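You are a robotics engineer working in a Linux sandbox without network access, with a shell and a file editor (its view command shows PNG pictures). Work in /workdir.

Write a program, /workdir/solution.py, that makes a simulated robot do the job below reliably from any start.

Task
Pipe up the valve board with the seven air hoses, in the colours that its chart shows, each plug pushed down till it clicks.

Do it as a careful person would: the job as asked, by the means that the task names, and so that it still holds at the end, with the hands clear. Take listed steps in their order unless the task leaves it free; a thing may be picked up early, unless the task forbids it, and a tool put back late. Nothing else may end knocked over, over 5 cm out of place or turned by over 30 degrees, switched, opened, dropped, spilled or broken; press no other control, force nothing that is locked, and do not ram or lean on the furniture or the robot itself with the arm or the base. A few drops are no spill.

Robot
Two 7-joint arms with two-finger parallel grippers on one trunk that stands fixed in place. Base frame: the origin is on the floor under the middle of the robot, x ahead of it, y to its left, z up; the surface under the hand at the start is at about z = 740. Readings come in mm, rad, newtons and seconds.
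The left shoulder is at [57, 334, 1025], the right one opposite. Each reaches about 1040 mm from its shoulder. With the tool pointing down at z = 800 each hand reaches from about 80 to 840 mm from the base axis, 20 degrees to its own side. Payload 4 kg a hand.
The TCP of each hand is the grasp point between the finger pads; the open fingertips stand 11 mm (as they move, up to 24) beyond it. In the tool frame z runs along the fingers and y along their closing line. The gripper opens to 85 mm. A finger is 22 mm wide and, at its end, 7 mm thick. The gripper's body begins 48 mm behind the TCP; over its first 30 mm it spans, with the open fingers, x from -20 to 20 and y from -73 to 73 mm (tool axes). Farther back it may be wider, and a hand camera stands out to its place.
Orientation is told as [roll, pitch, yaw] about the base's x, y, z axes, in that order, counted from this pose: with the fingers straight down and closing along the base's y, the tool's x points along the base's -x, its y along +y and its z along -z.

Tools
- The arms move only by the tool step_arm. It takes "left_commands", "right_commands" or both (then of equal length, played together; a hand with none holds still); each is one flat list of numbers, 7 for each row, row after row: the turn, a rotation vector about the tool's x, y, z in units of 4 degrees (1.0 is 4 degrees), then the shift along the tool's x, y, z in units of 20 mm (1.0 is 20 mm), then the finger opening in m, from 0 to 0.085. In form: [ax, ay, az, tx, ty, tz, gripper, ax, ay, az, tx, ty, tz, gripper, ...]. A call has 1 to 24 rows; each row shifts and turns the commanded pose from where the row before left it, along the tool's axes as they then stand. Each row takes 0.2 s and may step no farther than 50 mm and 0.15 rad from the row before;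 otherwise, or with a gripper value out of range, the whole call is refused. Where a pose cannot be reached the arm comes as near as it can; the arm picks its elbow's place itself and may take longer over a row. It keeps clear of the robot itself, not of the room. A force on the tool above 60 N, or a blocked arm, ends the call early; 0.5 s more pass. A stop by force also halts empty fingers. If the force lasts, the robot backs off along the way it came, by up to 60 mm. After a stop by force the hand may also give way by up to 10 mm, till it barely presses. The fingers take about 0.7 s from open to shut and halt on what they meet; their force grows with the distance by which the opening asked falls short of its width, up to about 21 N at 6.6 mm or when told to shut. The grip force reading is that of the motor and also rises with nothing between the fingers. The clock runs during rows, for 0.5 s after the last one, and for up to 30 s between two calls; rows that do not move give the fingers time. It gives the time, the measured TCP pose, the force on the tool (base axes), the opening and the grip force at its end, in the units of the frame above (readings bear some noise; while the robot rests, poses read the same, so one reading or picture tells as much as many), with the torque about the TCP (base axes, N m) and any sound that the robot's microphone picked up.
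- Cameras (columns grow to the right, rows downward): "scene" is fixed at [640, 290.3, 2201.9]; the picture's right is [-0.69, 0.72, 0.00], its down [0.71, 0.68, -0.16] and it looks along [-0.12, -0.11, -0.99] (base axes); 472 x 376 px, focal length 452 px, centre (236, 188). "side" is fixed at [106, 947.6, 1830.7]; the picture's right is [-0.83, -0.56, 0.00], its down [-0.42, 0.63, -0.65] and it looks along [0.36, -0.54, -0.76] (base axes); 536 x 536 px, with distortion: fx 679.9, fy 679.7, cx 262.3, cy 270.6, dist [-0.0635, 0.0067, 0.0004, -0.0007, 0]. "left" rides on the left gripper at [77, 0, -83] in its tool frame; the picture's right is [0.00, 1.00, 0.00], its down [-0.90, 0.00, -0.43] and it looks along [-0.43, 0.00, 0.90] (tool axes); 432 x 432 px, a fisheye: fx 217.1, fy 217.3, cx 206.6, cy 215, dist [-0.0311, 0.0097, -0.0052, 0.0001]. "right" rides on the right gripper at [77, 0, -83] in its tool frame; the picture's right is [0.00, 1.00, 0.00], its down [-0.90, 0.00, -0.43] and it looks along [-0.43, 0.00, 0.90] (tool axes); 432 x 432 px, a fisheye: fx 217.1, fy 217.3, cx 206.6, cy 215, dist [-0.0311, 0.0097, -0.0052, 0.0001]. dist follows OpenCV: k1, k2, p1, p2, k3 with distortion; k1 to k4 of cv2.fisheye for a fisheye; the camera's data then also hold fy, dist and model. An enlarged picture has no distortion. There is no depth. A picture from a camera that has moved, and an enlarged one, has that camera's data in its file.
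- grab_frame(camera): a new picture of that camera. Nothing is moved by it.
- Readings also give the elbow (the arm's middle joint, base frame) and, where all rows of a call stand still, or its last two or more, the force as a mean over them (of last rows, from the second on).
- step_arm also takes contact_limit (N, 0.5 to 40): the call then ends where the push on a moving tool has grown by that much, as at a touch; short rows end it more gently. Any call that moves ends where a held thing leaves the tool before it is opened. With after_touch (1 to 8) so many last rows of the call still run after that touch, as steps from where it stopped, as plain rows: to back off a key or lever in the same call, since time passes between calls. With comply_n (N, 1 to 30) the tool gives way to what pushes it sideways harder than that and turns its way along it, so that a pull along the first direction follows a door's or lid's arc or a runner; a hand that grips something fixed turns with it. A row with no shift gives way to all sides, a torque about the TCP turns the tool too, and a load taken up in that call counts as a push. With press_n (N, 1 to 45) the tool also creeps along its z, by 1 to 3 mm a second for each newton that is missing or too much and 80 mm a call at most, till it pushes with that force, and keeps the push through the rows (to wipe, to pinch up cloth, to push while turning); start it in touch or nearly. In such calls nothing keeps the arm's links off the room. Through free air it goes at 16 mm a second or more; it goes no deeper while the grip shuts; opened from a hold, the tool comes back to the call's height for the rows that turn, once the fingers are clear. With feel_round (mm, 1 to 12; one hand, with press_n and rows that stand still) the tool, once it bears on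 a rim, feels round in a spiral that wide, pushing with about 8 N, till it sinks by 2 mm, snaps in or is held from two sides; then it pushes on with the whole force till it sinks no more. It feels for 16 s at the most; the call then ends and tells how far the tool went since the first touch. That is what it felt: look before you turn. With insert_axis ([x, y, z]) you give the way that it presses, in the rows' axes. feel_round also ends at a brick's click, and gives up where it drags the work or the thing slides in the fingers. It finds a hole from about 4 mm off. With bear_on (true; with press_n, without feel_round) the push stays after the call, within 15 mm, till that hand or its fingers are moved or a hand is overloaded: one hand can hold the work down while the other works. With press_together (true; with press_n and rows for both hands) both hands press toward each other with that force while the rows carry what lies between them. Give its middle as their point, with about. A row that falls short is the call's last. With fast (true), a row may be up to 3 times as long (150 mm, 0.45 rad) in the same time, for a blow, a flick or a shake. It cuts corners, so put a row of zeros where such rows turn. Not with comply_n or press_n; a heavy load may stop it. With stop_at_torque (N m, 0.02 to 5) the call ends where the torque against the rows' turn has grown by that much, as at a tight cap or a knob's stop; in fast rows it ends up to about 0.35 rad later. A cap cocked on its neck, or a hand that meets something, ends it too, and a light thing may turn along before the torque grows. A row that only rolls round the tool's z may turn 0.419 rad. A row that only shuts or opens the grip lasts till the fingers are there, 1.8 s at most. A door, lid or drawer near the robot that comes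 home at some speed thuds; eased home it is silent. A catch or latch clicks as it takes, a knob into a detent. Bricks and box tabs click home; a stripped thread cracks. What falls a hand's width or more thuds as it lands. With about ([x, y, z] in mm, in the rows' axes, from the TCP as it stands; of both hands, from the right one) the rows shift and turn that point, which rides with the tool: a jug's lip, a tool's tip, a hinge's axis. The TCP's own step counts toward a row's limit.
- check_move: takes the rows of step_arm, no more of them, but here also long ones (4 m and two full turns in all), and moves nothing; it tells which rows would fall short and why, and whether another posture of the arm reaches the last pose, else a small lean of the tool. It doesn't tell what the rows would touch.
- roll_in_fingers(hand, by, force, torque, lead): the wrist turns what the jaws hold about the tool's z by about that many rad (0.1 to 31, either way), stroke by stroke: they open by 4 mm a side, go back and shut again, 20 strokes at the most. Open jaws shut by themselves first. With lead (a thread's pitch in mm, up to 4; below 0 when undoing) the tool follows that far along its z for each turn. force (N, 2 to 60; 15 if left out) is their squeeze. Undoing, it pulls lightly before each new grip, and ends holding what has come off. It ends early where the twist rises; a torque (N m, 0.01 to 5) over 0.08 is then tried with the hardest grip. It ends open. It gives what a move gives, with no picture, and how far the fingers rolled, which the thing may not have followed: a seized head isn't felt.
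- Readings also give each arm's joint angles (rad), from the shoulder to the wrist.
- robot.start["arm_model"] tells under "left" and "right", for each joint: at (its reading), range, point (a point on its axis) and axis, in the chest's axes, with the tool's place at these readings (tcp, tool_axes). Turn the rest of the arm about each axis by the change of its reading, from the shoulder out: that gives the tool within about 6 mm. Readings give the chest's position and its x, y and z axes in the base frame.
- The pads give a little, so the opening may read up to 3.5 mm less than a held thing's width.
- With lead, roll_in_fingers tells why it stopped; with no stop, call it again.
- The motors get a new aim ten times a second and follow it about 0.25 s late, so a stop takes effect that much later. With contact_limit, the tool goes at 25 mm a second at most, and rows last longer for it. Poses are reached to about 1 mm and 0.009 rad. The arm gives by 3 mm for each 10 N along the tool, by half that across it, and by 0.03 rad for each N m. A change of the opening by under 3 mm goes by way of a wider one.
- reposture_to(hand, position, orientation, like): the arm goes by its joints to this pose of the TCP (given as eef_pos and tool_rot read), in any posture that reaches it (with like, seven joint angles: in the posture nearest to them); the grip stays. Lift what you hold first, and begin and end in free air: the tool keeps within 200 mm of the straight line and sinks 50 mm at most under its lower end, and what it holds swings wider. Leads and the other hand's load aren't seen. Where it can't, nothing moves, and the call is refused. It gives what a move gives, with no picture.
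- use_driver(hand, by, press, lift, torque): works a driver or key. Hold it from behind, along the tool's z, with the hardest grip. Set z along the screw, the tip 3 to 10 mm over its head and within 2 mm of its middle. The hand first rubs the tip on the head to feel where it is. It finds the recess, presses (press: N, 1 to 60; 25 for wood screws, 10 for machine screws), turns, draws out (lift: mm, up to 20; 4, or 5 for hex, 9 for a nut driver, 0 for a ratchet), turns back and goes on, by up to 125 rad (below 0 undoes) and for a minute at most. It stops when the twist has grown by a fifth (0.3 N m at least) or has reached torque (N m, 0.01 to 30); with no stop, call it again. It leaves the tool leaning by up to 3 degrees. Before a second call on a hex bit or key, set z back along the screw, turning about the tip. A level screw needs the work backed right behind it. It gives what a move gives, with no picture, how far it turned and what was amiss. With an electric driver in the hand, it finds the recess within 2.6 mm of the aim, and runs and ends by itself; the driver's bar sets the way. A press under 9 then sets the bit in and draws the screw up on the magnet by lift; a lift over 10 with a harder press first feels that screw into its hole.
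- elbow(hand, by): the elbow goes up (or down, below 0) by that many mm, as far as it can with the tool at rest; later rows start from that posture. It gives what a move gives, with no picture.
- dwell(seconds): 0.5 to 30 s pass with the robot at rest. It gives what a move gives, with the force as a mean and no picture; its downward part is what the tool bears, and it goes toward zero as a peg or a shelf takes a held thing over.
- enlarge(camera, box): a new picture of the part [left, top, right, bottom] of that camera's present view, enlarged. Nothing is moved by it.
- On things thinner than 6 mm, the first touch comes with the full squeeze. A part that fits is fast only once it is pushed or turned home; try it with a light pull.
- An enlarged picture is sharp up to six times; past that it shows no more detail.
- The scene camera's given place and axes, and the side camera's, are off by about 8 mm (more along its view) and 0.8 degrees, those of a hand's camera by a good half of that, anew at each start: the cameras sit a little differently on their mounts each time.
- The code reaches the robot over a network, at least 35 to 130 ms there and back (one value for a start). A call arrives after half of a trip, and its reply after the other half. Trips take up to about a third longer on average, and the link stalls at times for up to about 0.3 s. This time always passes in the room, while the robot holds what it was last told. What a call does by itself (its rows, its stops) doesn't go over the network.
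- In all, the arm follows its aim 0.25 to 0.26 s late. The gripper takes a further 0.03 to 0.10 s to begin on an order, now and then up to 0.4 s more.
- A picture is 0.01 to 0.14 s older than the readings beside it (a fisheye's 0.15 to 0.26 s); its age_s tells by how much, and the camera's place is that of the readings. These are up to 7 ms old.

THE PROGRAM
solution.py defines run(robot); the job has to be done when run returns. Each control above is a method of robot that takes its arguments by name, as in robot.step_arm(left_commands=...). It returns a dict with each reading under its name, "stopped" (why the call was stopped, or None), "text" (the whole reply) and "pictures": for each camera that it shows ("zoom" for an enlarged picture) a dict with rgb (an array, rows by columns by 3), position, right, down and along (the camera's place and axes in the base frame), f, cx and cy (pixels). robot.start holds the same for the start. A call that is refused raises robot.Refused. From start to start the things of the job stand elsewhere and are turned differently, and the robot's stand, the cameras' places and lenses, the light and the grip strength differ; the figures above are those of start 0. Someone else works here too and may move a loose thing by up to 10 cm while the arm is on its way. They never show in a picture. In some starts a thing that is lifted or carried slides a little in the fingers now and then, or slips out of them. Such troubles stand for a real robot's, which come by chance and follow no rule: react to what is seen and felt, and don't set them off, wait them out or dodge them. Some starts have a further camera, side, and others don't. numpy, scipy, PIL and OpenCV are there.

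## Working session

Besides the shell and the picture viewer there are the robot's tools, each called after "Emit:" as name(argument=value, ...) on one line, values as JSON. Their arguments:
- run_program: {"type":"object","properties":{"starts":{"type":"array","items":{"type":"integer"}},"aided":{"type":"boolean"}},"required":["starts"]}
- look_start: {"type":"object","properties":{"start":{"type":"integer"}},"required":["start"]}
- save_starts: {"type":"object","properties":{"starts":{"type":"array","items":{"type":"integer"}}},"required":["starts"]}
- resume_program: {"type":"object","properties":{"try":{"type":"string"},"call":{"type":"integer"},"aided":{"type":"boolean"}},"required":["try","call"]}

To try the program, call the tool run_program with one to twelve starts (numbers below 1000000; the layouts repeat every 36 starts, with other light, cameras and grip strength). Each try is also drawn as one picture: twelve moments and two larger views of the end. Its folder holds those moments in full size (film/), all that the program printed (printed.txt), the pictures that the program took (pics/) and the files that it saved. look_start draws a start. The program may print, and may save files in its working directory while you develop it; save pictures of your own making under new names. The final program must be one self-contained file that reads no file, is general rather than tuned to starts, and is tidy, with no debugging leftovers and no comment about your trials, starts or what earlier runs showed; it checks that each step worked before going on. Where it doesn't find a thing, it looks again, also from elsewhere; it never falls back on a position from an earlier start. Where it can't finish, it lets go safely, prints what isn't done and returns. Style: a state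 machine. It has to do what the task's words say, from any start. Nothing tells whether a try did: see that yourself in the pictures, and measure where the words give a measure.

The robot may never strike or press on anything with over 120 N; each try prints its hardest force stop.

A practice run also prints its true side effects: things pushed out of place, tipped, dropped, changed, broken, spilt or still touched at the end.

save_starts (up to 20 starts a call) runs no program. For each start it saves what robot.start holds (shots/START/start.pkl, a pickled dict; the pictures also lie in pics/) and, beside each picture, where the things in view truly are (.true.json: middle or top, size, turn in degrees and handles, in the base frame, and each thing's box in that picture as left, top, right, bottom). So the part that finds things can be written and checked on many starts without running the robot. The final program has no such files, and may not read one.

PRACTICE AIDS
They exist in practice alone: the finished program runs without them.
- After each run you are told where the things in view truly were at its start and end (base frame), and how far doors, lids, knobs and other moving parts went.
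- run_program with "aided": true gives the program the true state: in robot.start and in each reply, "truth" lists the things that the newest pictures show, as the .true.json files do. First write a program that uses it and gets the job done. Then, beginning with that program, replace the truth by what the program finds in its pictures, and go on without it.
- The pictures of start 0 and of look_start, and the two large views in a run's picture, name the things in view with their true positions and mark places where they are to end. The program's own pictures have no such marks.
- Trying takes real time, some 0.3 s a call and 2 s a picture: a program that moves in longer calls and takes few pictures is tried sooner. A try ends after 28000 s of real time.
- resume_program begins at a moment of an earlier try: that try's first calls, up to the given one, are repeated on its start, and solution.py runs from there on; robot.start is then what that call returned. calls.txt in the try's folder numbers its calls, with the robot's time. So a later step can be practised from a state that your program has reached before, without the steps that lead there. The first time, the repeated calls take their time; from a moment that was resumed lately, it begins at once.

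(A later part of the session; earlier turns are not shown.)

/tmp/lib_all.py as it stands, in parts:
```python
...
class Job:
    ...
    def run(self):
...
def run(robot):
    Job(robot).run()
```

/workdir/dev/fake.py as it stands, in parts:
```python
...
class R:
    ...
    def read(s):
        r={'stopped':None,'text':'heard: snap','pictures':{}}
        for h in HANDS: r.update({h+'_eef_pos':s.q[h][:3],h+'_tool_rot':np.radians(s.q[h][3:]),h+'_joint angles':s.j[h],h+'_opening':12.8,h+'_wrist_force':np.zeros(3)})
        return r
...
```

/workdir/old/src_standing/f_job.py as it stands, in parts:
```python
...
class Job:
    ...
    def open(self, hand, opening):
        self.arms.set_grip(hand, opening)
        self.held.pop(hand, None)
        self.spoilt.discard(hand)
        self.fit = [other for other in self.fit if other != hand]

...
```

```bash
cd /workdir && grep -c SLID runs/03[0-3]*/notes.txt | tr '\n' ' '; echo; grep SLID runs/03[0-3]*/notes.txt | cut -c1-170; cat dev/tm.py; cat dev/all.sh; sed -n 1,200p dev/fake.py
```

```text
runs/030_start2/notes.txt:0 runs/031_start0/notes.txt:0 runs/031_start2/notes.txt:0 runs/031_start25/notes.txt:0 runs/032_start0/notes.txt:6 runs/032_start1/notes.txt:7 runs/032_start18/notes.txt:7 runs/032_start2/notes.txt:8 runs/032_start25/notes.txt:8 runs/032_start26/notes.txt:6 runs/032_start28/notes.txt:7 runs/032_start7/notes.txt:8 runs/033_start41/notes.txt:7 runs/033_start49/notes.txt:7 runs/033_start50/notes.txt:8 runs/033_start51/notes.txt:8 runs/033_start53/notes.txt:8 runs/033_start56/notes.txt:38 runs/033_start59/notes.txt:7 runs/033_start60/notes.txt:7 runs/033_start62/notes.txt:8 runs/033_start63/notes.txt:7 runs/033_start67/notes.txt:7 runs/033_start68/notes.txt:7 
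runs/032_start0/notes.txt:332 513.5  824 cylinder SLIDE BACK 16 26
runs/032_start0/notes.txt:338 520.6  837 entered SLIDE BACK [0.1 0.2 7.1] [ 1.3  0.7 -2.9] True
runs/032_start0/notes.txt:339 522.0  840 pushed SLIDE BACK 0 [ 0.1  0.6 -0.4] heard: snap [-3.  -3.1 17.7]
runs/032_start0/notes.txt:462 680.6 1089 cylinder SLIDE OUT 11 51
runs/032_start0/notes.txt:469 688.7 1106 entered SLIDE OUT [-0.3  0.   7.8] [-0.1  0.3  0.3] True
runs/032_start0/notes.txt:470 690.2 1110 pushed SLIDE OUT 0 [-0.3 -0.2 -0.4] heard: snap [ 2.   0.5 14.6]
runs/032_start1/notes.txt:424 636.1 1065 cylinder SLIDE BACK 16 26
runs/032_start1/notes.txt:431 644.0 1076 entered SLIDE BACK [0.3 0.2 7.9] [ 0.1  0.1 -0.7] True
runs/032_start1/notes.txt:432 645.5 1077 pushed SLIDE BACK 0 [ 0.2  0.3 -0.5] heard: snap [-1.1 -0.8 13.4]
runs/032_start1/notes.txt:561 810.9 1337 cylinder SLIDE OUT 20 50
runs/032_start1/notes.txt:568 819.1 1353 entered SLIDE OUT [-0.5  0.1  8.5] [ 0.1 -0.5 -1.2] True
runs/032_start1/notes.txt:569 836.2 1387 felt SLIDE OUT [-2.4 -0.5  3.6]
runs/032_start1/notes.txt:570 837.6 1390 pushed SLIDE OUT 0 [-2.4 -0.2 -0.3] heard: snap [ 0.6 -4.6 21.4]
runs/032_start18/notes.txt:374 567.3  908 cylinder SLIDE BACK 6 26
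runs/032_start18/notes.txt:380 574.9  922 entered SLIDE BACK [0.5 0.  9.8] [-0.3 -1.  -0.3] True
runs/032_start18/notes.txt:381 583.9  935 felt SLIDE BACK [0.7 0.2 3.8]
runs/032_start18/notes.txt:382 585.2  937 pushed SLIDE BACK 0 [ 0.7 -0.  -0.6] heard: snap [-0.2 -3.3 20.4]
runs/032_start18/notes.txt:482 725.2 1142 cylinder SLIDE OUT 10 50
runs/032_start18/notes.txt:489 733.2 1157 entered SLIDE OUT [-0.  -0.4  6.5] [ 0.3  0.5 -3.3] True
runs/032_start18/notes.txt:490 734.7 1161 pushed SLIDE OUT 0 [ 0.1 -0.3 -0.7] heard: snap [-2.1 -1.1 14.1]
runs/032_start2/notes.txt:352 552.4  897 cylinder SLIDE BACK 6 26
runs/032_start2/notes.txt:359 561.2  912 entered SLIDE BACK [-0.3  0.2 10.5] [-0.1 -0.5 -0.5] True
runs/032_start2/notes.txt:360 578.4  942 felt SLIDE BACK [1.3 0.1 3. ]
runs/032_start2/notes.txt:361 579.8  944 pushed SLIDE BACK 0 [ 2.4  0.2 -0.9] heard: snap [-9.  -0.9 25.1]
runs/032_start2/notes.txt:453 718.5 1150 cylinder SLIDE OUT 11 51
runs/032_start2/notes.txt:459 726.0 1162 entered SLIDE OUT [-0.  -0.4  9.6] [ 0.3  0.8 -1. ] True
runs/032_start2/notes.txt:460 734.6 1180 felt SLIDE OUT [0.5 0.2 4.5]
runs/032_start2/notes.txt:461 736.1 1183 pushed SLIDE OUT 0 [ 0.2  0.3 -0. ] heard: snap [-3.  -3.4 19.6]
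runs/032_start25/notes.txt:382 586.6  956 cylinder SLIDE BACK -24 26
runs/032_start25/notes.txt:389 595.7  973 entered SLIDE BACK [ 1.  -0.5  8.6] [ 0.3  0.1 -1. ] True
runs/032_start25/notes.txt:390 604.1  985 felt SLIDE BACK [-1.9  0.3  4.3]
runs/032_start25/notes.txt:391 605.7  987 pushed SLIDE BACK 0 [-1.4  0.5 -3.3] heard: snap [ 1.6  1.6 -5.8]
runs/032_start25/notes.txt:508 763.5 1220 cylinder SLIDE OUT 0 50
runs/032_start25/notes.txt:515 772.3 1235 entered SLIDE OUT [ 0.1 -0.   9.5] [ 1.  -0.3  0.1] True
runs/032_start25/notes.txt:516 789.5 1270 felt SLIDE OUT [-1.  -0.1  3.5]
runs/032_start25/notes.txt:517 790.8 1274 pushed SLIDE OUT 0 [-2.5 -0.2 -7.9] heard: snap [ 5.  -6.2 19.5]
runs/032_start26/notes.txt:351 555.2  981 cylinder SLIDE BACK 6 26
runs/032_start26/notes.txt:357 562.9  996 entered SLIDE BACK [-0.2 -0.2  7.5] [-0.4  0.5 -3.2] True
runs/032_start26/notes.txt:358 564.4  999 pushed SLIDE BACK 0 [-0.2  0.1  0.3] heard: snap [-1.6 -1.3 16.4]
runs/032_start26/notes.txt:464 717.5 1237 cylinder SLIDE OUT 10 50
runs/032_start26/notes.txt:471 725.6 1252 entered SLIDE OUT [0.1 0.1 6.9] [ 0.8  1.  -3.2] True
runs/032_start26/notes.txt:472 727.0 1255 pushed SLIDE OUT 0 [ 0.3  0.1 -0.4] heard: snap [-0.9 -2.6 12.5]
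runs/032_start28/notes.txt:397 585.2  984 cylinder SLIDE BACK 6 26
runs/032_start28/notes.txt:403 592.9  999 entered SLIDE BACK [-0.   0.   7.5] [ 1.3  0.6 -3.8] True
runs/032_start28/notes.txt:404 594.4 1002 pushed SLIDE BACK 0 [ 0.  -0.2 -0.4] heard: snap [-0.3  0.5 22.3]
runs/032_start28/notes.txt:504 736.1 1209 cylinder SLIDE OUT 10 50
runs/032_start28/notes.txt:511 744.8 1229 entered SLIDE OUT [ 0.3 -0.2 10. ] [0.6 1.2 0. ] True
runs/032_start28/notes.txt:512 753.9 1251 felt SLIDE OUT [0.8 0.5 4.5]
runs/032_start28/notes.txt:513 755.7 1256 pushed SLIDE OUT 0 [0.4 0.3 0.1] heard: snap [-0.2 -0.5  2.4]
runs/032_start7/notes.txt:694 1025.2 1558 cylinder SLIDE BACK 6 26
runs/032_start7/notes.txt:701 1033.6 1571 entered SLIDE BACK [-0.3 -0.2  9.6] [-0.1 -0.4  0.1] True
runs/032_start7/notes.txt:702 1050.8 1599 felt SLIDE BACK [-3.6  0.2  3.5]
runs/032_start7/notes.txt:703 1052.2 1601 pushed SLIDE BACK 0 [-2.7  0.1 -4.1] heard: snap [ 5.  -5.3 19.7]
runs/032_start7/notes.txt:808 1202.2 1809 cylinder SLIDE OUT 10 50
runs/032_start7/notes.txt:815 1210.6 1826 entered SLIDE OUT [-0.1 -0.4  8.1] [ 0.8  0.9 -3.2] True
runs/032_start7/notes.txt:816 1227.8 1860 felt SLIDE OUT [-2.9 -0.5  4. ]
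runs/032_start7/notes.txt:817 1229.2 1862 pushed SLIDE OUT 0 [-1.9 -0.4 -5. ] heard: snap [ 3.  -2.6 20.7]
runs/033_start41/notes.txt:336 520.1  622 cylinder SLIDE BACK -4 26
runs/033_start41/notes.txt:343 528.9  639 entered SLIDE BACK [-0.2 -0.   7. ] [ 0.4  1.  -2.6] True
runs/033_start41/notes.txt:344 530.3  642 pushed SLIDE BACK 0 [-0.   0.1 -0.5] heard: snap [ 1.5  0.6 22.4]
runs/033_start41/notes.txt:443 665.1  827 cylinder SLIDE OUT 11 51
runs/033_start41/notes.txt:450 673.4  847 entered SLIDE OUT [0.3 0.  8.6] [-0.1  0.7 -0.7] True
runs/033_start41/notes.txt:451 682.6  870 felt SLIDE OUT [-1.   0.4  4. ]
runs/033_start41/notes.txt:452 684.2  875 pushed SLIDE OUT 0 [-0.2  0.3 -0.3] heard: snap [1.  2.3 2.2]
runs/033_start49/notes.txt:382 594.4  744 cylinder SLIDE BACK 6 26
runs/033_start49/notes.txt:388 602.2  757 entered SLIDE BACK [ 0.3 -0.3  7.4] [ 0.1  0.3 -3.4] True
runs/033_start49/notes.txt:389 603.7  760 pushed SLIDE BACK 0 [-0.1 -0.6 -0.3] heard: snap [ 1.5 -1.5 16.2]
runs/033_start49/notes.txt:480 739.8  954 cylinder SLIDE OUT 11 51
runs/033_start49/notes.txt:487 748.5  970 entered SLIDE OUT [ 0.5 -0.1  9.8] [-0.7  0.1 -0.3] True
runs/033_start49/notes.txt:488 765.9 1014 felt SLIDE OUT [-2.6 -0.8  2.8]
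runs/033_start49/notes.txt:489 767.3 1018 pushed SLIDE OUT 0 [-1.2 -0.1 -3.6] heard: snap [ 2.8 -3.8 20.2]
runs/033_start50/notes.txt:370 544.9  658 cylinder SLIDE BACK 6 26
runs/033_start50/notes.txt:377 552.8  668 entered SLIDE BACK [ 0.5 -0.1 11. ] [-1.   1.9 -0.2] True
runs/033_start50/notes.txt:378 561.7  682 felt SLIDE BACK [1.1 0.5 4.8]
runs/033_start50/notes.txt:379 563.5  685 pushed SLIDE BACK 0 [0.9 0.2 0.3] heard: snap [0.7 1.7 0.4]
runs/033_start50/notes.txt:495 712.9  905 cylinder SLIDE OUT 10 50
runs/033_start50/notes.txt:501 720.1  919 entered SLIDE OUT [0.4 0.3 9. ] [ 1.1  0.3 -3.7] True
runs/033_start50/notes.txt:502 729.5  936 felt SLIDE OUT [-0.5  0.   6.1]
runs/033_start50/notes.txt:503 731.2  939 pushed SLIDE OUT 0 [-0.4 -0.   1. ] heard: snap [ 1.2  0.7 -0.9]
runs/033_start51/notes.txt:328 517.5  645 cylinder SLIDE BACK 6 26
runs/033_start51/notes.txt:335 525.8  657 entered SLIDE BACK [ 0.3  0.2 12. ] [-0.1  0.1  0.2] True
runs/033_start51/notes.txt:336 543.0  678 felt SLIDE BACK [0.8 0.2 5.6]
runs/033_start51/notes.txt:337 544.8  680 pushed SLIDE BACK 0 [2.4 0.5 1.8] heard: snap [-3.5 -0.2  2.3]
runs/033_start51/notes.txt:707 1102.8 1468 cylinder SLIDE OUT 0 50
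runs/033_start51/notes.txt:714 1111.3 1482 entered SLIDE OUT [ 1.   0.3 11.3] [ 0.6  0.1 -0.1] True
runs/033_start51/notes.txt:715 1120.4 1497 felt SLIDE OUT [-0.9  0.6  6.3]
runs/033_start51/notes.txt:716 1121.9 1500 pushed SLIDE OUT 0 [-0.7  0.6  1.6] heard: snap [-2.2 -2.4 21.2]
runs/033_start53/notes.txt:337 517.7  649 cylinder SLIDE BACK 6 26
runs/033_start53/notes.txt:344 526.3  662 entered SLIDE BACK [ 1.8  0.3 10.3] [ 0.   0.3 -0.1] True
runs/033_start53/notes.txt:345 535.1  674 felt SLIDE BACK [2.7 1.  3.7]
runs/033_start53/notes.txt:346 536.5  676 pushed SLIDE BACK 0 [ 2.6  0.6 -0.7] heard: snap [ 0.5 -2.3 17. ]
runs/033_start53/notes.txt:457 693.0  928 cylinder SLIDE OUT 11 51
runs/033_start53/notes.txt:464 701.0  943 entered SLIDE OUT [ 0.  -0.2 10.2] [-0.3  1.2 -1.3] True
runs/033_start53/notes.txt:465 718.4  979 felt SLIDE OUT [-1.8  0.2  3.4]
runs/033_start53/notes.txt:466 719.7  982 pushed SLIDE OUT 0 [-1.1  0.5 -0.8] heard: snap [  1.9 -10.9  22.9]
runs/033_start56/notes.txt:356 560.3  652 cylinder SLIDE BACK 6 26
runs/033_start56/notes.txt:363 568.7  664 entered SLIDE BACK [-0.2  0.8 14.7] [-2.  -0.3  1.1] True
runs/033_start56/notes.txt:364 573.0  671 felt SLIDE BACK [-2.8 -0.2  8.8]
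runs/033_start56/notes.txt:371 581.2  685 entered SLIDE BACK [-0.3  0.2 14.1] [-0.7 -0.4  0.6] True
runs/033_start56/notes.txt:372 598.4  711 felt SLIDE BACK [-7.9  0.5  5.9]
runs/033_start56/notes.txt:379 606.7  725 entered SLIDE BACK [ 0.4 -0.5 13.7] [-0.8  0.3 -0.3] True
runs/033_start56/notes.txt:380 613.4  735 felt SLIDE BACK [ 5.5 -1.1  1.7]
runs/033_start56/notes.txt:381 615.0  737 pushed SLIDE BACK 0 [ 8.7 -0.7  0.2]  [ 2.7  0.5 -0.5]
runs/033_start56/notes.txt:383 618.3  742 pushed SLIDE BACK 7 [ 4.6 -2.6  1.6]  [ 2.  -1.7  1.4]
runs/033_start56/notes.txt:385 621.3  748 pushed SLIDE BACK -7 [ 4.1 -0.4  0.9]  [1.1 0.2 0.4]
runs/033_start56/notes.txt:385 621.3  748 TROUBLE the plug does not click into SLIDE BACK
runs/033_start56/notes.txt:386 623.7  752 cylinder SLIDE BACK -24 26
runs/033_start56/notes.txt:393 632.4  769 entered SLIDE BACK [-0.9 -1.  12.8] [-0.1  0.5  0.4] True
runs/033_start56/notes.txt:394 638.6  779 felt SLIDE BACK [ 4.3 -1.6  1. ]
runs/033_start56/notes.txt:395 640.2  781 pushed SLIDE BACK 0 [ 6.5 -2.5 -0.3]  [ 1.2 -0.8  0.2]
runs/033_start56/notes.txt:397 643.2  785 pushed SLIDE BACK 7 [ 4.6 -1.3  0.6]  [ 1.3 -1.4  0.8]
runs/033_start56/notes.txt:399 646.3  791 pushed SLIDE BACK -7 [ 3.  -2.7 -0.1]  [ 2.6 -0.8  1. ]
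runs/033_start56/notes.txt:399 646.3  791 TROUBLE the plug does not click into SLIDE BACK
runs/033_start56/notes.txt:400 648.7  795 cylinder SLIDE BACK 36 26
runs/033_start56/notes.txt:404 654.9  806 in hand right SLID <white [ 4.5  0.  32.4] az0 dip-73 sl17 s0.64>
runs/033_start56/notes.txt:407 658.2  811 entered SLIDE BACK [-0.4  0.7 16.5] [-0.2 -0.5  0.7] True
runs/033_start56/notes.txt:408 665.7  821 felt SLIDE BACK [-4.9 -2.8 10.2]
runs/033_start56/notes.txt:415 673.4  833 entered SLIDE BACK [ 1.2  0.3 13.7] [0.8 0.8 0.7] True
runs/033_start56/notes.txt:416 690.6  859 felt SLIDE BACK [8.6 5.6 9.1]
runs/033_start56/notes.txt:423 698.7  872 entered SLIDE BACK [-0.3  1.2 11.6] [-1.   0.5  0.1] True
runs/033_start56/notes.txt:424 703.5  879 felt SLIDE BACK [-7.   0.5  3.6]
runs/033_start56/notes.txt:424 703.5  879 TROUBLE the plug does not find SLIDE BACK
runs/033_start56/notes.txt:425 706.0  883 cylinder SLIDE BACK 6 26
runs/033_start56/notes.txt:429 711.4  893 in hand right SLID <white [ 9.1  0.3 29.5] az0 dip-51 sl39 s0.57>
runs/033_start56/notes.txt:432 715.5  899 entered SLIDE BACK [ 1.2 -0.3 11.3] [-0.9 -0.4 -0.3] True
runs/033_start56/notes.txt:433 723.7  910 felt SLIDE BACK [0.9 0.  7.7]
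runs/033_start56/notes.txt:434 725.2  912 pushed SLIDE BACK 0 [1.6 0.1 6. ]  [-1.1 -0.2  0.1]
runs/033_start56/notes.txt:436 727.8  916 pushed SLIDE BACK 7 [1.3 0.3 6.5]  [-1.1  0.2  1.4]
runs/033_start56/notes.txt:438 732.0  922 pushed SLIDE BACK -7 [-1.5 -0.1  0. ] heard: snap [ 0.4 -1.7 23.3]
runs/033_start56/notes.txt:560 904.7 1165 cylinder SLIDE OUT 10 50
runs/033_start56/notes.txt:567 913.2 1183 entered SLIDE OUT [ 0.6 -0.5 11. ] [ 0.  -0.2  0.3] True
runs/033_start56/notes.txt:568 915.8 1187 felt SLIDE OUT [-0.1 -0.2  5.2]
runs/033_start56/notes.txt:569 917.3 1190 pushed SLIDE OUT 0 [-0.2 -0.2 -0.4] heard: snap [-1.9 -0.3 22.5]
runs/033_start59/notes.txt:443 595.6  750 cylinder SLIDE BACK -14 26
runs/033_start59/notes.txt:449 603.5  764 entered SLIDE BACK [ 0.4 -0.  10.5] [-0.2 -0.3 -0.1] True
runs/033_start59/notes.txt:450 612.4  778 felt SLIDE BACK [-0.9 -0.6  4.4]
runs/033_start59/notes.txt:451 613.9  780 pushed SLIDE BACK 0 [-0.8 -0.4  0.7] heard: snap [0.1 0.2 0.6]
runs/033_start59/notes.txt:571 770.0 1005 cylinder SLIDE OUT 1 51
runs/033_start59/notes.txt:578 778.4 1018 entered SLIDE OUT [-0.2 -0.5  7.4] [ 0.5  0.6 -3.6] True
runs/033_start59/notes.txt:579 780.1 1021 pushed SLIDE OUT 0 [-0.3 -0.3  0. ] heard: snap [-0.3 -0.5 22.4]
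runs/033_start60/notes.txt:389 571.1  708 cylinder SLIDE BACK -14 26
runs/033_start60/notes.txt:396 579.9  724 entered SLIDE BACK [ 0.6 -0.3  7.1] [ 1.   0.5 -2.6] True
runs/033_start60/notes.txt:397 581.4  726 pushed SLIDE BACK 0 [ 0.1 -0.5  0. ] heard: snap [ 3.5  0.8 21.9]
runs/033_start60/notes.txt:525 752.9  979 cylinder SLIDE OUT 0 50
runs/033_start60/notes.txt:532 761.6  998 entered SLIDE OUT [-0.1 -0.2 10.5] [-0.7 -1.7  0.2] True
runs/033_start60/notes.txt:533 770.3 1015 felt SLIDE OUT [-1.1 -1.   2.6]
runs/033_start60/notes.txt:534 771.8 1017 pushed SLIDE OUT 0 [-0.6 -0.5  0.5] heard: snap [1.2 1.2 0.3]
runs/033_start62/notes.txt:369 538.8  671 cylinder SLIDE BACK 6 26
runs/033_start62/notes.txt:376 547.2  686 entered SLIDE BACK [ 0.3 -0.   9.9] [-0.2  0.4 -0.7] True
runs/033_start62/notes.txt:377 564.3  713 felt SLIDE BACK [-0.2 -0.   3.3]
runs/033_start62/notes.txt:378 565.6  714 pushed SLIDE BACK 0 [-0.3  0.  -0.7] heard: snap [ 0.3  0.  22.6]
runs/033_start62/notes.txt:509 736.8  975 cylinder SLIDE OUT 11 51
runs/033_start62/notes.txt:516 744.7  992 entered SLIDE OUT [-0.3 -0.5  9.6] [ 0.5  0.1 -0.6] True
runs/033_start62/notes.txt:517 753.1 1010 felt SLIDE OUT [ 0.5 -0.   4.6]
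runs/033_start62/notes.txt:518 754.5 1013 pushed SLIDE OUT 0 [ 0.3 -0.1 -0.1] heard: snap [-1.4  0.  17.6]
runs/033_start63/notes.txt:360 568.3  704 cylinder SLIDE BACK -14 26
runs/033_start63/notes.txt:367 577.6  723 entered SLIDE BACK [-0.4  0.1  7.7] [ 1.4  0.  -3.6] True
runs/033_start63/notes.txt:368 579.1  726 pushed SLIDE BACK 0 [-0.9  0.4  0.7] heard: snap [ 1.7  0.4 20.9]
runs/033_start63/notes.txt:465 729.0  940 cylinder SLIDE OUT 1 51
runs/033_start63/notes.txt:472 738.0  959 entered SLIDE OUT [-0.1 -0.1 10.4] [-0.2 -0.1 -0.9] True
runs/033_start63/notes.txt:473 747.9  982 felt SLIDE OUT [0.6 0.  4. ]
runs/033_start63/notes.txt:474 749.7  988 pushed SLIDE OUT 0 [ 0.4 -0.1  0. ] heard: snap [ 0.8  0.1 -0.3]
runs/033_start67/notes.txt:331 532.5  675 cylinder SLIDE BACK -14 26
runs/033_start67/notes.txt:337 540.6  686 entered SLIDE BACK [-0.1  0.   7.7] [ 0.8  0.2 -2.6] True
runs/033_start67/notes.txt:338 542.1  688 pushed SLIDE BACK 0 [-0.8  0.2 -0.5] heard: snap [-0.4 -0.7 23.6]
runs/033_start67/notes.txt:433 685.2  924 cylinder SLIDE OUT 1 51
runs/033_start67/notes.txt:440 693.9  941 entered SLIDE OUT [-0. -0.  9.] [-0.1 -0.4 -0.8] True
runs/033_start67/notes.txt:441 711.1  979 felt SLIDE OUT [-1.   0.2  2.7]
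runs/033_start67/notes.txt:442 712.4  983 pushed SLIDE OUT 0 [ 0.2  0.  -8.1] heard: snap [-0.4 -1.6 19.5]
runs/033_start68/notes.txt:349 528.5  634 cylinder SLIDE BACK -4 26
runs/033_start68/notes.txt:356 537.4  647 entered SLIDE BACK [0.2 0.1 7.9] [ 0.7 -0.5 -3.4] True
runs/033_start68/notes.txt:357 539.3  651 pushed SLIDE BACK 0 [-0.1  0.   0.4] heard: snap [ 1.9  1.4 -1.3]
runs/033_start68/notes.txt:456 684.2  860 cylinder SLIDE OUT 10 50
runs/033_start68/notes.txt:463 692.8  880 entered SLIDE OUT [-0.  -0.1 11. ] [-0.3  0.3 -0.5] True
runs/033_start68/notes.txt:464 702.9  905 felt SLIDE OUT [-0.2 -0.   4.5]
runs/033_start68/notes.txt:465 704.5  910 pushed SLIDE OUT 0 [-0.1  0.1  0.2] heard: snap [-0.4  0.8  3.5]
import sys,collections,re
T=collections.Counter();C=collections.Counter()
for run in sys.argv[1:]:
    L=[l.split() for l in open('/workdir/runs/%s/notes.txt'%run) if ' state ' in l]
    for a,b in zip(L,L[1:]): T[a[4]]+=float(b[1])-float(a[1]); C[a[4]]+=1
n=len(sys.argv)-1
for k,v in T.most_common(): print('%-18s %6.0f s/run %5.1f each %4.1f/run'%(k,v/n,v/C[k],C[k]/n))
cd /workdir/dev; (python3 fake.py $(seq -s, 0 17) $@ > /tmp/f1 & python3 fake.py $(seq -s, 18 35) $@ > /tmp/f2; wait); cat /tmp/f1 /tmp/f2 | grep -v "^All" | grep -v "rep[0-9]* $" | cut -c1-260
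# kinematic dry run of the whole job with made-up perception: reports reach/joint/wall/gap problems
from lib import *
import sys
Plug.__repr__=lambda p:'<%s az%.0f>'%(p.nose.round(),azimuth(p.axis))
B=pickle.load(open('/workdir/dev/boards.pkl','rb'))
class R:
    Refused=KeyError
    def __init__(s,st):
        s.start=shot(st); s.k={h:Linkage(s.start,h) for h in HANDS}; s.j={h:np.array(s.start[h+'_joint angles']) for h in HANDS}
        s.q={h:np.r_[s.start[h+'_eef_pos'],np.degrees(s.start[h+'_tool_rot'])] for h in HANDS}; s.t=0; s.bad={}; s.at={}; s.tag=''
    def read(s):
        r={'stopped':None,'text':'heard: snap','pictures':{}}
        for h in HANDS: r.update({h+'_eef_pos':s.q[h][:3],h+'_tool_rot':np.radians(s.q[h][3:]),h+'_joint angles':s.j[h],h+'_opening':12.8,h+'_wrist_force':np.zeros(3)})
        return r
    def flag(s,what,v):
        if v>s.bad.get((s.tag,what),0): s.at[(s.tag,what)]=[s.q[h].round() for h in HANDS]+[s.k[h].placed(s.j[h])[0][3].round() for h in HANDS]
        s.bad[(s.tag,what)]=max(s.bad.get((s.tag,what),0),round(v))
    def check(s,moved,swing=False):
        J=s.job
        for h in moved:
            P=s.k[h].placed(s.j[h])[0]; over=np.maximum(LIM[:,0]-s.j[h],s.j[h]-LIM[:,1])
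            if over.max()>0: s.flag(h[0]+'j%d'%(over.argmax()+1),over.max()/DEG)
            if length(P[7]-s.q[h][:3])>3: s.flag(h[0]+'reach',length(P[7]-s.q[h][:3]))
            if not J.board: continue
            w=J.board.origin[1]+WALL_Y
            if P[3,1]<w+85: s.flag('elbowwall',w+85-P[3,1])
            if P[5,1]<w+72: s.flag('wristwall',w+72-P[5,1])
            room=J.planner.room(s.q[h])
            if room<(15 if swing else 0) and not s.tag.endswith(('enter','push_home','release')): s.flag(h[0]+('sroom' if swing else 'room'),15*swing-room)
            if swing and J.seated:
                b=hand_balls(s.q[h]); low=(b[:,2]-HAND_BALLS[:,3])[J.board.covers(b)].min(initial=2000)
                if low<915: s.flag(h[0]+'low',915-low)
            if abs(s.j[h][2])>1.2: s.flag(h[0]+'j3',abs(s.j[h][2])/DEG)
        g=hands_gap(*s.q.values())
        if g<25: s.flag('hands',25-g)
        a,b=[s.k[h].line(s.j[h]) for h in HANDS]
        g=np.linalg.norm(a[:,None]-b,axis=2).min()
        if g<170: s.flag("arms",170-g)
        if len(J.held)==2 and s.tag.endswith(('places','valve')):
            e=[J.held[h].from_tool(s.q[h]).at(-60) for h in HANDS]
            if length(e[0]-e[1])>318: s.flag('taut',length(e[0]-e[1]))
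        if len(J.held)==1 and s.tag.endswith(('take','hang')):
            h=next(iter(J.held)); d=dangling(J.held[h],s.q[h]); line=d.nose+UP*np.arange(0,300,10)[:,None]
            g=(np.linalg.norm(line[:,None]-hand_balls(s.q[OTHER[h]]),axis=2)-HAND_BALLS[:,3]).min()
            if g<35: s.flag('hose',35-g)
            if J.board.covers(d.nose) and d.nose[2]<935 and J.seated: s.flag('drag',935-d.nose[2])
    def step_arm(s,**k):
        rows={h:np.reshape(k[h+'_commands'],(-1,7)) for h in HANDS if h+'_commands' in k}
        for i in range(len(next(iter(rows.values())))):
            for h,r in rows.items():
                A=tool_axes(s.q[h][3:]); p=s.q[h][:3]+A@r[i,3:6]*20; A=A@turn(r[i,:3]*4*DEG)
                assert length(r[i,3:6])*20<=50 and length(r[i,:3])*4*DEG<=.15,(s.tag,r[i])
                s.q[h]=pose_of(p,A,s.q[h][5]); s.j[h]=s.k[h].follow(s.j[h],s.q[h])
            s.check(rows); s.t+=.2
        s.t+=.6; return s.read()
    def reposture_to(s,hand,position,orientation,like):
        a,b,p0,p1=s.j[hand],np.array(like),s.q[hand][:3],np.array(position); d=np.abs(b-a).max(); s.t+=.8+d/.35; s.nrep=getattr(s,'nrep',0)+1
        for u in np.linspace(0,1,int(d/.1)+2)[1:]:
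            s.j[hand]=a+u*(b-a); P,A=s.k[hand].placed(s.j[hand]); s.q[hand]=pose_of(P[7],A[7:].T,s.q[hand][5]); s.check([hand],True)
            off=np.linalg.norm(np.linspace(p0,p1,30)-P[7],axis=1).min()
            if off>170: s.flag(hand[0]+'dev',off)
            if P[7,2]<min(p0[2],p1[2])-35: s.flag(hand[0]+'sink',min(p0[2],p1[2])-P[7,2])
        return s.read()
    def dwell(s,**k): s.t+=k.get('seconds',0); return s.read()
    grab_frame=dwell
LIM=np.array(shot(0)['arm_model']['left']['range'])
class V: position=np.array([0,0,1000.])
def same(views,p,**k):
    p=p[0] if isinstance(p,list) else p
    return Plug(p.colour,p.nose,p.axis,1.0)
import lib
lib.fit_lying=same; lib.find_hanging=lambda v,b,e:same(0,e); lib.novelty=lambda a,b:np.zeros(1)
lib.fit_carried=lambda v,p:same(0,p); lib.find_hole=lambda *a:1
def true_plugs(st):
    H={}
    for f in glob.glob('/workdir/shots/%d/pics/*.true.json'%st):
        T=json.load(open(f)); T=T if isinstance(T,list) else T.get('things',T)
        for t in T:
            if 'hose plug' in t['name']:
                a=heading(t['yaw']+90); a*=-np.sign(a[1]*(t['centre'][1]-B[st][1])); H[tuple(t['centre'])]=Plug(t['name'].split()[0],t['centre']+11.5*a,a,1)
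    P=list(H.values()); b=Board(*B[st]); rg=np.random.default_rng(st)
    for c,side,n in (('blue',1,2),('blue',-1,1),('white',1,1),('white',-1,2),('red',1,1)):
        Q=[p for p in P if p.colour==c and side*(p.nose[1]-B[st][1])>0]; P=[p for p in P if p not in Q]
        Q=[p for i,p in enumerate(Q) if all(length(p.nose-o.nose)>5 for o in Q[:i])]
        while len(Q)<2*n:
            x=rg.uniform(-260,30); Q+=[Plug(c,b.to_base([x+d,side*250,746.5]),heading(-side*90+rg.uniform(-12,12)),1) for d in (0,40)]
        P+=Q
    return P
def dry(st,verbose=False):
    if "fail" in verbose:
        cnt=[0]
        def fh(v,b,e):
            cnt[0]+=1; p=same(0,e); p.score=0.0 if (cnt[0]-1)%11 in (0,1,2,3,5,6,7,8) else 1.0; return p
        lib.find_hanging=fh
    if "calm" in verbose: lib.novelty=lambda a,b:np.ones(999)
    r=R(st); j=r.job=Job(r); P=true_plugs(st); j.arms.look=lambda *a,**k:V; j.clutter=lambda *a:0
    def survey(h):
        j.planner.chart_edge={1:130,-1:130}; j.rest(h,j.troubles)
        Q=[p for p in P if SIDE[h]*(p.nose[1]-B[st][1])>0]
        if 'cross' in verbose and h==j.waiting()[0][3] and any(p.colour==j.waiting()[0][2] and p not in Q for p in P): Q=[]
        return V,[Hose([p,p],np.array([p.at(-s) for s in range(0,200,10)])) for p in Q]
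    j.survey=survey; lib.fit_board_and_mount=lambda s,b:(b,(CAMERA_AT,CAMERA_AXES),0); lib.find_board=lambda v:(Board(*B[st]),1)
    def note(*w):
        if w[0]=='state':
            r.tag=(j.line[0] if j.line else '')+' '+w[1]
            if w[1]=='pick':
                near=sorted([p for p in P if p.colour==j.plug.colour],key=lambda p:length(p.nose-j.plug.nose))[:2]
                if len(near)>1 and length(near[1].nose-j.plug.nose)>60: near=near[:1]
                for p in near: P.remove(p)
                j.near=near
            if w[1]=='lay_down': P.extend(j.near)
        elif w[0]=='TROUBLE' and 'to hang' not in str(w[1]) or verbose and w[0] in verbose: print('  ',r.tag,*w)
    j.note=note; t=time.time(); j.run(); print(st,np.round(B[st][:2]),'t%.0f cpu%.0f rep%d'%(r.t,time.time()-t,getattr(r,'nrep',0)),'; '.join('%s %s %d'%(*k,v) for k,v in r.bad.items())[:700])
    if 'at' in verbose:
        for k,v in r.at.items():
            if r.bad[k]>9: print('    ',k,r.bad[k],*v)
if __name__=='__main__':
    np.set_printoptions(precision=0)
    for st in sys.argv[1].split(','): dry(int(st),sys.argv[2:])
```

```bash
cd /workdir && cat dev/w.sh dev/n.sh dev/pics.py dev/sv.py dev/lib.py dev/ed.py; dev/w.sh 033_start62 560 900 | cut -c1-170 | head -50
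```

```text
#!/bin/bash
# w.sh run from to: surveys, ways, troubles
grep "survey\| way \|heard: [^s]\|TROUB\| spread [0-9]\| down \|second look" /workdir/runs/$1/notes.txt | sed -E "s/ +/ /g; s/^ ?([0-9]+) [0-9.]+ [0-9]+/\1/; s/\{.*\}//; s/[',]//g; s/; the comm.*//" | awk -v a=${2:-0} -v b=${3:-99999} '$1+0>=a && $1+0<=b' | cut -c1-${W:-125}
#!/bin/bash
# n.sh run [pattern] [from] [to]: compact notes
grep -v " state \|survey\|calibration\| down \|first look\|over port\|heard: snap$\|   force\|it sank and bears\|first touch" /workdir/runs/$1/notes.txt | grep -E "${2:-.}" | sed -E 's/ +/ /g; s/^ ?([0-9]+) [0-9.]+ [0-9]+/\1/; s/; the commanded pose.*//; s/a hand was stopped on its way: //; s/stopped in //' | awk -v a=${3:-0} -v b=${4:-99999} '$1+0>=a && $1+0<=b' | cut -c1-${W:-150}
# pics.py size cols run:lo-hi ... : all pictures in those call ranges
import pickle,cv2,numpy as np,sys
size,c=int(sys.argv[1]),int(sys.argv[2]); ims=[]
for a in sys.argv[3:]:
    run,rs=a.split(':'); log=pickle.load(open('/workdir/runs/%s/log.pkl'%run,'rb'))
    for r in rs.split(','):
        lo,hi=(list(map(int,r.split('-')))*2)[:2]
        for n in range(lo,min(hi+1,len(log))):
            if log[n][2]['pictures']:
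                im=cv2.resize(list(log[n][2]['pictures'].values())[0]['rgb'],(size,size),interpolation=cv2.INTER_AREA).copy(); cv2.putText(im,run[9:]+':'+str(n),(4,16),0,0.6,(255,255,0),2); ims.append(im)
c=min(c,len(ims))
while len(ims)%c: ims.append(np.zeros_like(ims[0]))
cv2.imwrite('/workdir/v/m.png',np.vstack([np.hstack(ims[i:i+c]) for i in range(0,len(ims),c)])[...,::-1])
# sv.py cols run:lo-hi[:hand] ... : the whole survey pictures (cropped to the table side)
import pickle,cv2,numpy as np,sys
c=int(sys.argv[1]); ims=[]
for a in sys.argv[2:]:
    run,r=a.split(':'); log=pickle.load(open('/workdir/runs/%s/log.pkl'%run,'rb')); lo,hi=map(int,r.split('-'))
    for n in range(max(lo,25),min(hi+1,len(log))):
        if log[n][0]=='grab_frame' and log[n][1]['camera']=='left':
            im=cv2.resize(log[n][2]['pictures']['left']['rgb'][20:240,70:350],None,fx=1.25,fy=1.25,interpolation=cv2.INTER_CUBIC).copy(); cv2.putText(im,run[9:]+':'+str(n),(4,16),0,0.6,(255,255,0),2); ims.append(im)
while len(ims)%c: ims.append(np.zeros_like(ims[0]))
cv2.imwrite('/workdir/v/m.png',np.vstack([np.hstack(ims[i:i+c]) for i in range(0,len(ims),c)])[...,::-1])
import glob,pickle,json,time
_src=''.join(open(f).read() for f in sorted(glob.glob('/workdir/src/[a-y]_*.py')))
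open('/tmp/lib_all.py','w').write(_src)
exec(compile(_src,'/tmp/lib_all.py','exec'),globals())
def shot(i): return pickle.load(open('/workdir/shots/%d/start.pkl'%i,'rb'))
def tile(ims,n,name='/workdir/v/m.png'):
    ims=list(ims)
    while len(ims)%n: ims.append(np.zeros_like(ims[0]))
    cv2.imwrite(name,np.vstack([np.hstack(ims[i:i+n]) for i in range(0,len(ims),n)])[...,::-1])
np.set_printoptions(linewidth=200,suppress=True,precision=2)
def views_of(path):
    log=pickle.load(open(path,'rb')); out=[]; last=log[0][2]
    for n,k,r in log:
        if 'left_eef_pos' in r: last=r
        if n in('grab_frame','enlarge') and k['camera'] in HANDS:
            v=View(list(r['pictures'].values())[0],last[k['camera']+'_eef_pos']); v.hand=k['camera']; v.truth=r.get('truth'); v.reading=last; out.append(v)
    return out
def draw(v,plugs,scale=1,im=None):
    im=cv2.resize(v.rgb,None,fx=scale,fy=scale,interpolation=cv2.INTER_CUBIC) if im is None else im
    for p in plugs:
        for u in v.project(body_outline(p,v.position)[0])*scale: cv2.circle(im,(int(u[0]),int(u[1])),1 if scale*v.f>500 else 0,(0,255,0),-1)
        u=v.project(p.at(12))*scale; cv2.circle(im,(int(u[0]),int(u[1])),2,(255,255,0),-1)
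    return im
def sub(f,a,b,n=1):
    f='/workdir/src/'+f; t=open(f).read(); assert a in t,(f,a); open(f,'w').write(t.replace(a,b,n))
def between(f,a,b,new):
    f='/workdir/src/'+f; t=open(f).read(); i=t.index(a); j=t.index(b,i) if b else len(t); open(f,'w').write(t[:i]+new+t[j:])
666 survey left  [(red 2 ) (white 1 )]
666 way 69 P <red [484.6 321.2 746.5] az-100 dip0 s0.67> left 0.23
672 second look <red [485.8 322.1 749. ] az-101 dip-5 s0.98>
676 down [488.6 336.3 767. 0. 0. 78.9] [ 0.8 0.6 9.6 0.1 -0.1 -0.3] [0.8 0. 0.8] True
676 TROUBLE a finger has come down on something
682 survey left  [(red 2 ) (red 1 ) (red 1 )]
682 way 118 P <red [463. 336.3 746.5] az-130 dip0 s0.58> left 0.37
682 spread 52.0 [497.4 381. 764.8 0. 0. 50.7] [ 60.6 -35. 0. ]
694 survey left  [(red 2 ) (white 1 ) (red 1 ) (red 1 )]
694 way 86 P <red [536.2 291.8 746.5] az-110 dip0 s0.63> left 0.27
700 second look <red [536.8 292.9 749.7] az-111 dip-7 s0.94>
702 down [542. 306.5 767.7 0. 0. 69.3] [ 0.1 -0.3 9.3 0.1 0. -0.1] [ 0.2 -0.1 0.6] True
702 TROUBLE a finger has come down on something
708 survey left  [(red 2 ) (white 1 ) (white 1 ) (red 1 )]
708 way 110 P <red [516.8 308. 746.5] az-140 dip0 s0.64> left 0.36
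708 spread 52.0 [559.6 346.1 764.8 0. 0. 43. ] [-35. 60.6 0. ]
720 survey left  [(red 2 ) (white 1 ) (red 1 )]
720 way 79 P <red [493.5 360.4 746.5] az-120 dip0 s0.63> left 0.25
727 second look <red [493.4 360.2 750.1] az-119 dip-7 s0.97>
731 down [500.6 372.9 768.1 0. 0. 60.5] [-1. -0.5 8.6 0. 0. 0.2] [ 0.1 -0.7 0.8] True
731 TROUBLE a finger has come down on something
737 survey left  [(red 2 ) (white 1 ) (red 1 )]
737 way 100 P <red [473.4 380.5 746.5] az-150 dip0 s0.64> left 0.29
744 second look <red [475.7 381.9 746.5] az-153 dip0 s1.00>
748 down [488.2 388.3 764.8 0. 0. 27.3] [ 0. -0.5 12.5 -0.1 -0.2 0.4] [-0.2 0.3 1.5] True
748 TROUBLE a finger has come down on something
754 survey left  [(red 2 ) (white 1 ) (white 1 ) (red 1 )]
757 survey right  [(white 2 )]
757 way 40 3B <white [ 721.3 -173.7 746.5] az80 dip-0 s1.08> right 0.0
763 second look <white [ 721.6 -175.3 747. ] az79 dip-1 s0.97>
767 down [ 719. -189.2 765. 0. 0. -100.7] [ 0.6 -0. -0.3 -0.3 0. -0.3] [ 0.4 0.2 -0.8] False
769 refused right [ 714.1 -190.2 1411.2 0. 55. -160. ] it found no way there; nothing moved
867 survey left  [(red 2 ) (white 1 ) (red 1 )]
867 way 78 P <red [492. 360.4 746.5] az-120 dip0 s0.68> left 0.26
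873 second look <red [492.5 360.7 750.8] az-120 dip-9 s0.97>
876 down [500. 373.3 768.8 0. 0. 59.6] [ 0.7 0.1 7.9 0.4 -0.1 0.1] [0.3 0.1 0.9] True
876 TROUBLE a finger has come down on something
882 survey left  [(red 2 ) (white 1 ) (red 1 )]
885 survey right  []
885 way 129 P <red [476.4 382. 746.5] az-150 dip0 s0.58> left 0.37
885 spread 71.4 [524.4 409.5 764.8 0. 0. 26.3] [-35. 60.6 0. ]
897 survey left  [(red 2 ) (white 1 ) (white 1 ) (red 1 )]
900 survey right  []
900 way 128 P <red [444.8 434. 746.5] az-140 dip0 s0.55> left 0.37
900 spread 76.0 [487.6 468.4 764.8 0. 0. 31.3] [ 35. -60.6 0. ]
```

```bash
cd /workdir && python3 dev/pics.py 360 3 033_start62:669-672,698-700,741-744 | tail -1; ls -la v/m.png
```

```text
-rw-r--r-- 1 agent agent 771159 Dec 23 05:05 v/m.png
```

View /workdir/v/m.png

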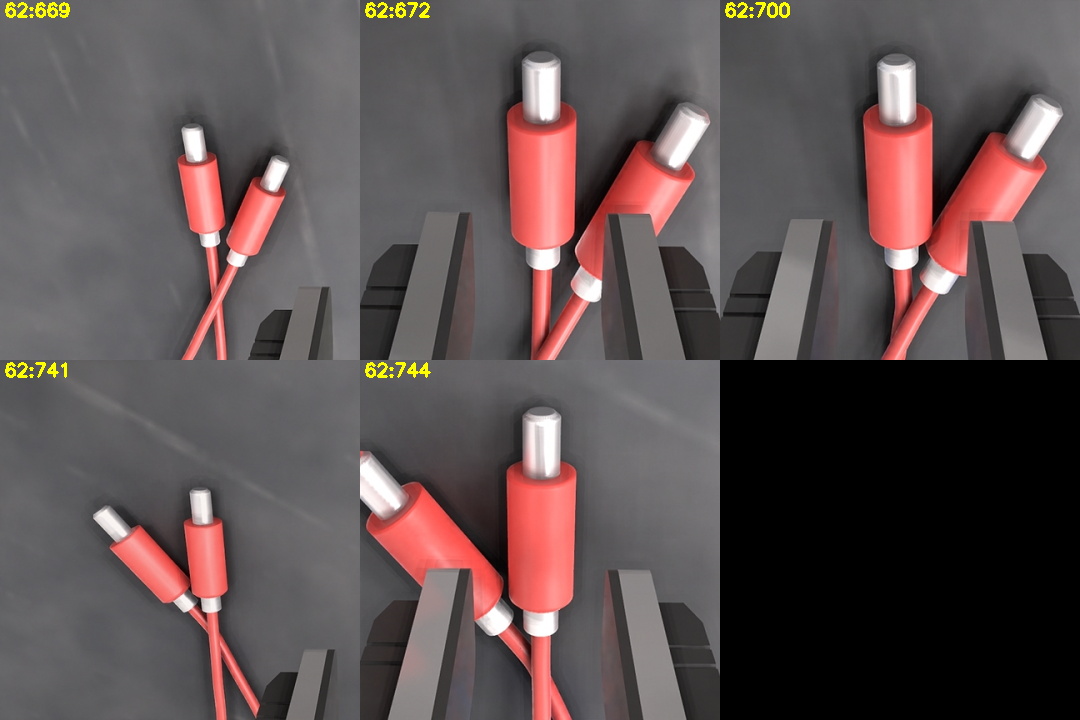

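```bash
cd /workdir && for f in runs/02[5-9]*/notes.txt runs/03*/notes.txt; do a=$(grep -c " spread [0-9]" $f); b=$(grep -c "come down on" $f); c=$(grep -c TROUBLE $f); [ $a$b != 00 ] && echo -n "$(basename $(dirname $f)):sp$a,down$b,tr$c  "; done; echo; grep -h TROUBLE runs/03[23]*/notes.txt | sed -E 's/^.*TROUBLE //; s/row [0-9]+//; s/; the comm.*//; s/[0-9.]+ N/x N/' | cut -c1-120 | sort | uniq -c | sort -rn; cat > dev/cl.py <<'E'
import re,glob,numpy as np
o=[]
for f in sorted(glob.glob('/workdir/runs/03[23]*/notes.txt')):
    L=open(f).read().split('\n')
    for i,l in enumerate(L):
        if ' way ' in l and '<' in l:
            c=float(l.split()[-1]); nxt=' '.join(L[i+1:i+9])
            if c>0.12: o.append((c,f[14:-10],'spread' if 'state spread' in L[i+1] else 'FAIL' if 'TROUBLE' in nxt else 'ok'))
print(' '.join('%.2f:%s:%s'%(c,f[-2:],r) for c,f,r in sorted(o)))
E
python3 dev/cl.py
```

```text
032_start28:sp1,down1,tr2  032_start7:sp2,down2,tr2  033_start49:sp2,down2,tr3  033_start62:sp5,down10,tr11  
     15 a finger has come down on something
     10 no plug is found to take
      4 a hand was stopped on its way: stopped in  (right hand): the force on the tool changed by as much as was asked
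      2 the plug does not click into SLIDE BACK
      2 a hand was stopped on its way: stopped in  (right hand): the held thing left the tool
      1 the plug is not where it lay
      1 the plug does not find SLIDE BACK
      1 the hose was missed
0.13:49:FAIL 0.16:62:FAIL 0.18:28:FAIL 0.18:62:FAIL 0.21:t7:FAIL 0.21:62:FAIL 0.23:62:FAIL 0.24:62:FAIL 0.25:62:FAIL 0.26:62:FAIL 0.26:62:spread 0.27:62:FAIL 0.29:62:FAIL 0.30:62:FAIL 0.32:t7:FAIL 0.33:t7:spread 0.36:62:spread 0.37:62:spread 0.37:62:spread 0.37:62:spread 0.39:28:spread 0.44:t7:spread 0.48:49:FAIL 0.49:49:spread 0.50:49:spread
```

```bash
cd /workdir && cat > dev/cl2.py <<'E'
import re,glob,subprocess
a=[]
for r in ('032_start28','032_start7','033_start49'):
    L=open('/workdir/runs/%s/notes.txt'%r).read().split('\n')
    for i,l in enumerate(L):
        if 'come down on' in l:
            n=[x.split()[0] for x in L[i-9:i] if 'first look' in x][-1]; s=[x.split()[0] for x in L[:i] if 'state find_plug' in x][-1]; a.append(r+':'+n); print(r,n,'find_plug at',s)
subprocess.run(['python3','/workdir/dev/pics.py','300','5']+a)
E
python3 dev/cl2.py; grep "state find_plug" runs/033_start62/notes.txt | sed -n 6,7p
```

```text
032_start28 260 find_plug at 253
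032_start7 532 find_plug at 524
032_start7 563 find_plug at 553
033_start49 714 find_plug at 703
033_start49 746 find_plug at 737
663 966.2 1309 state find_plug
677 980.5 1323 state find_plug
```

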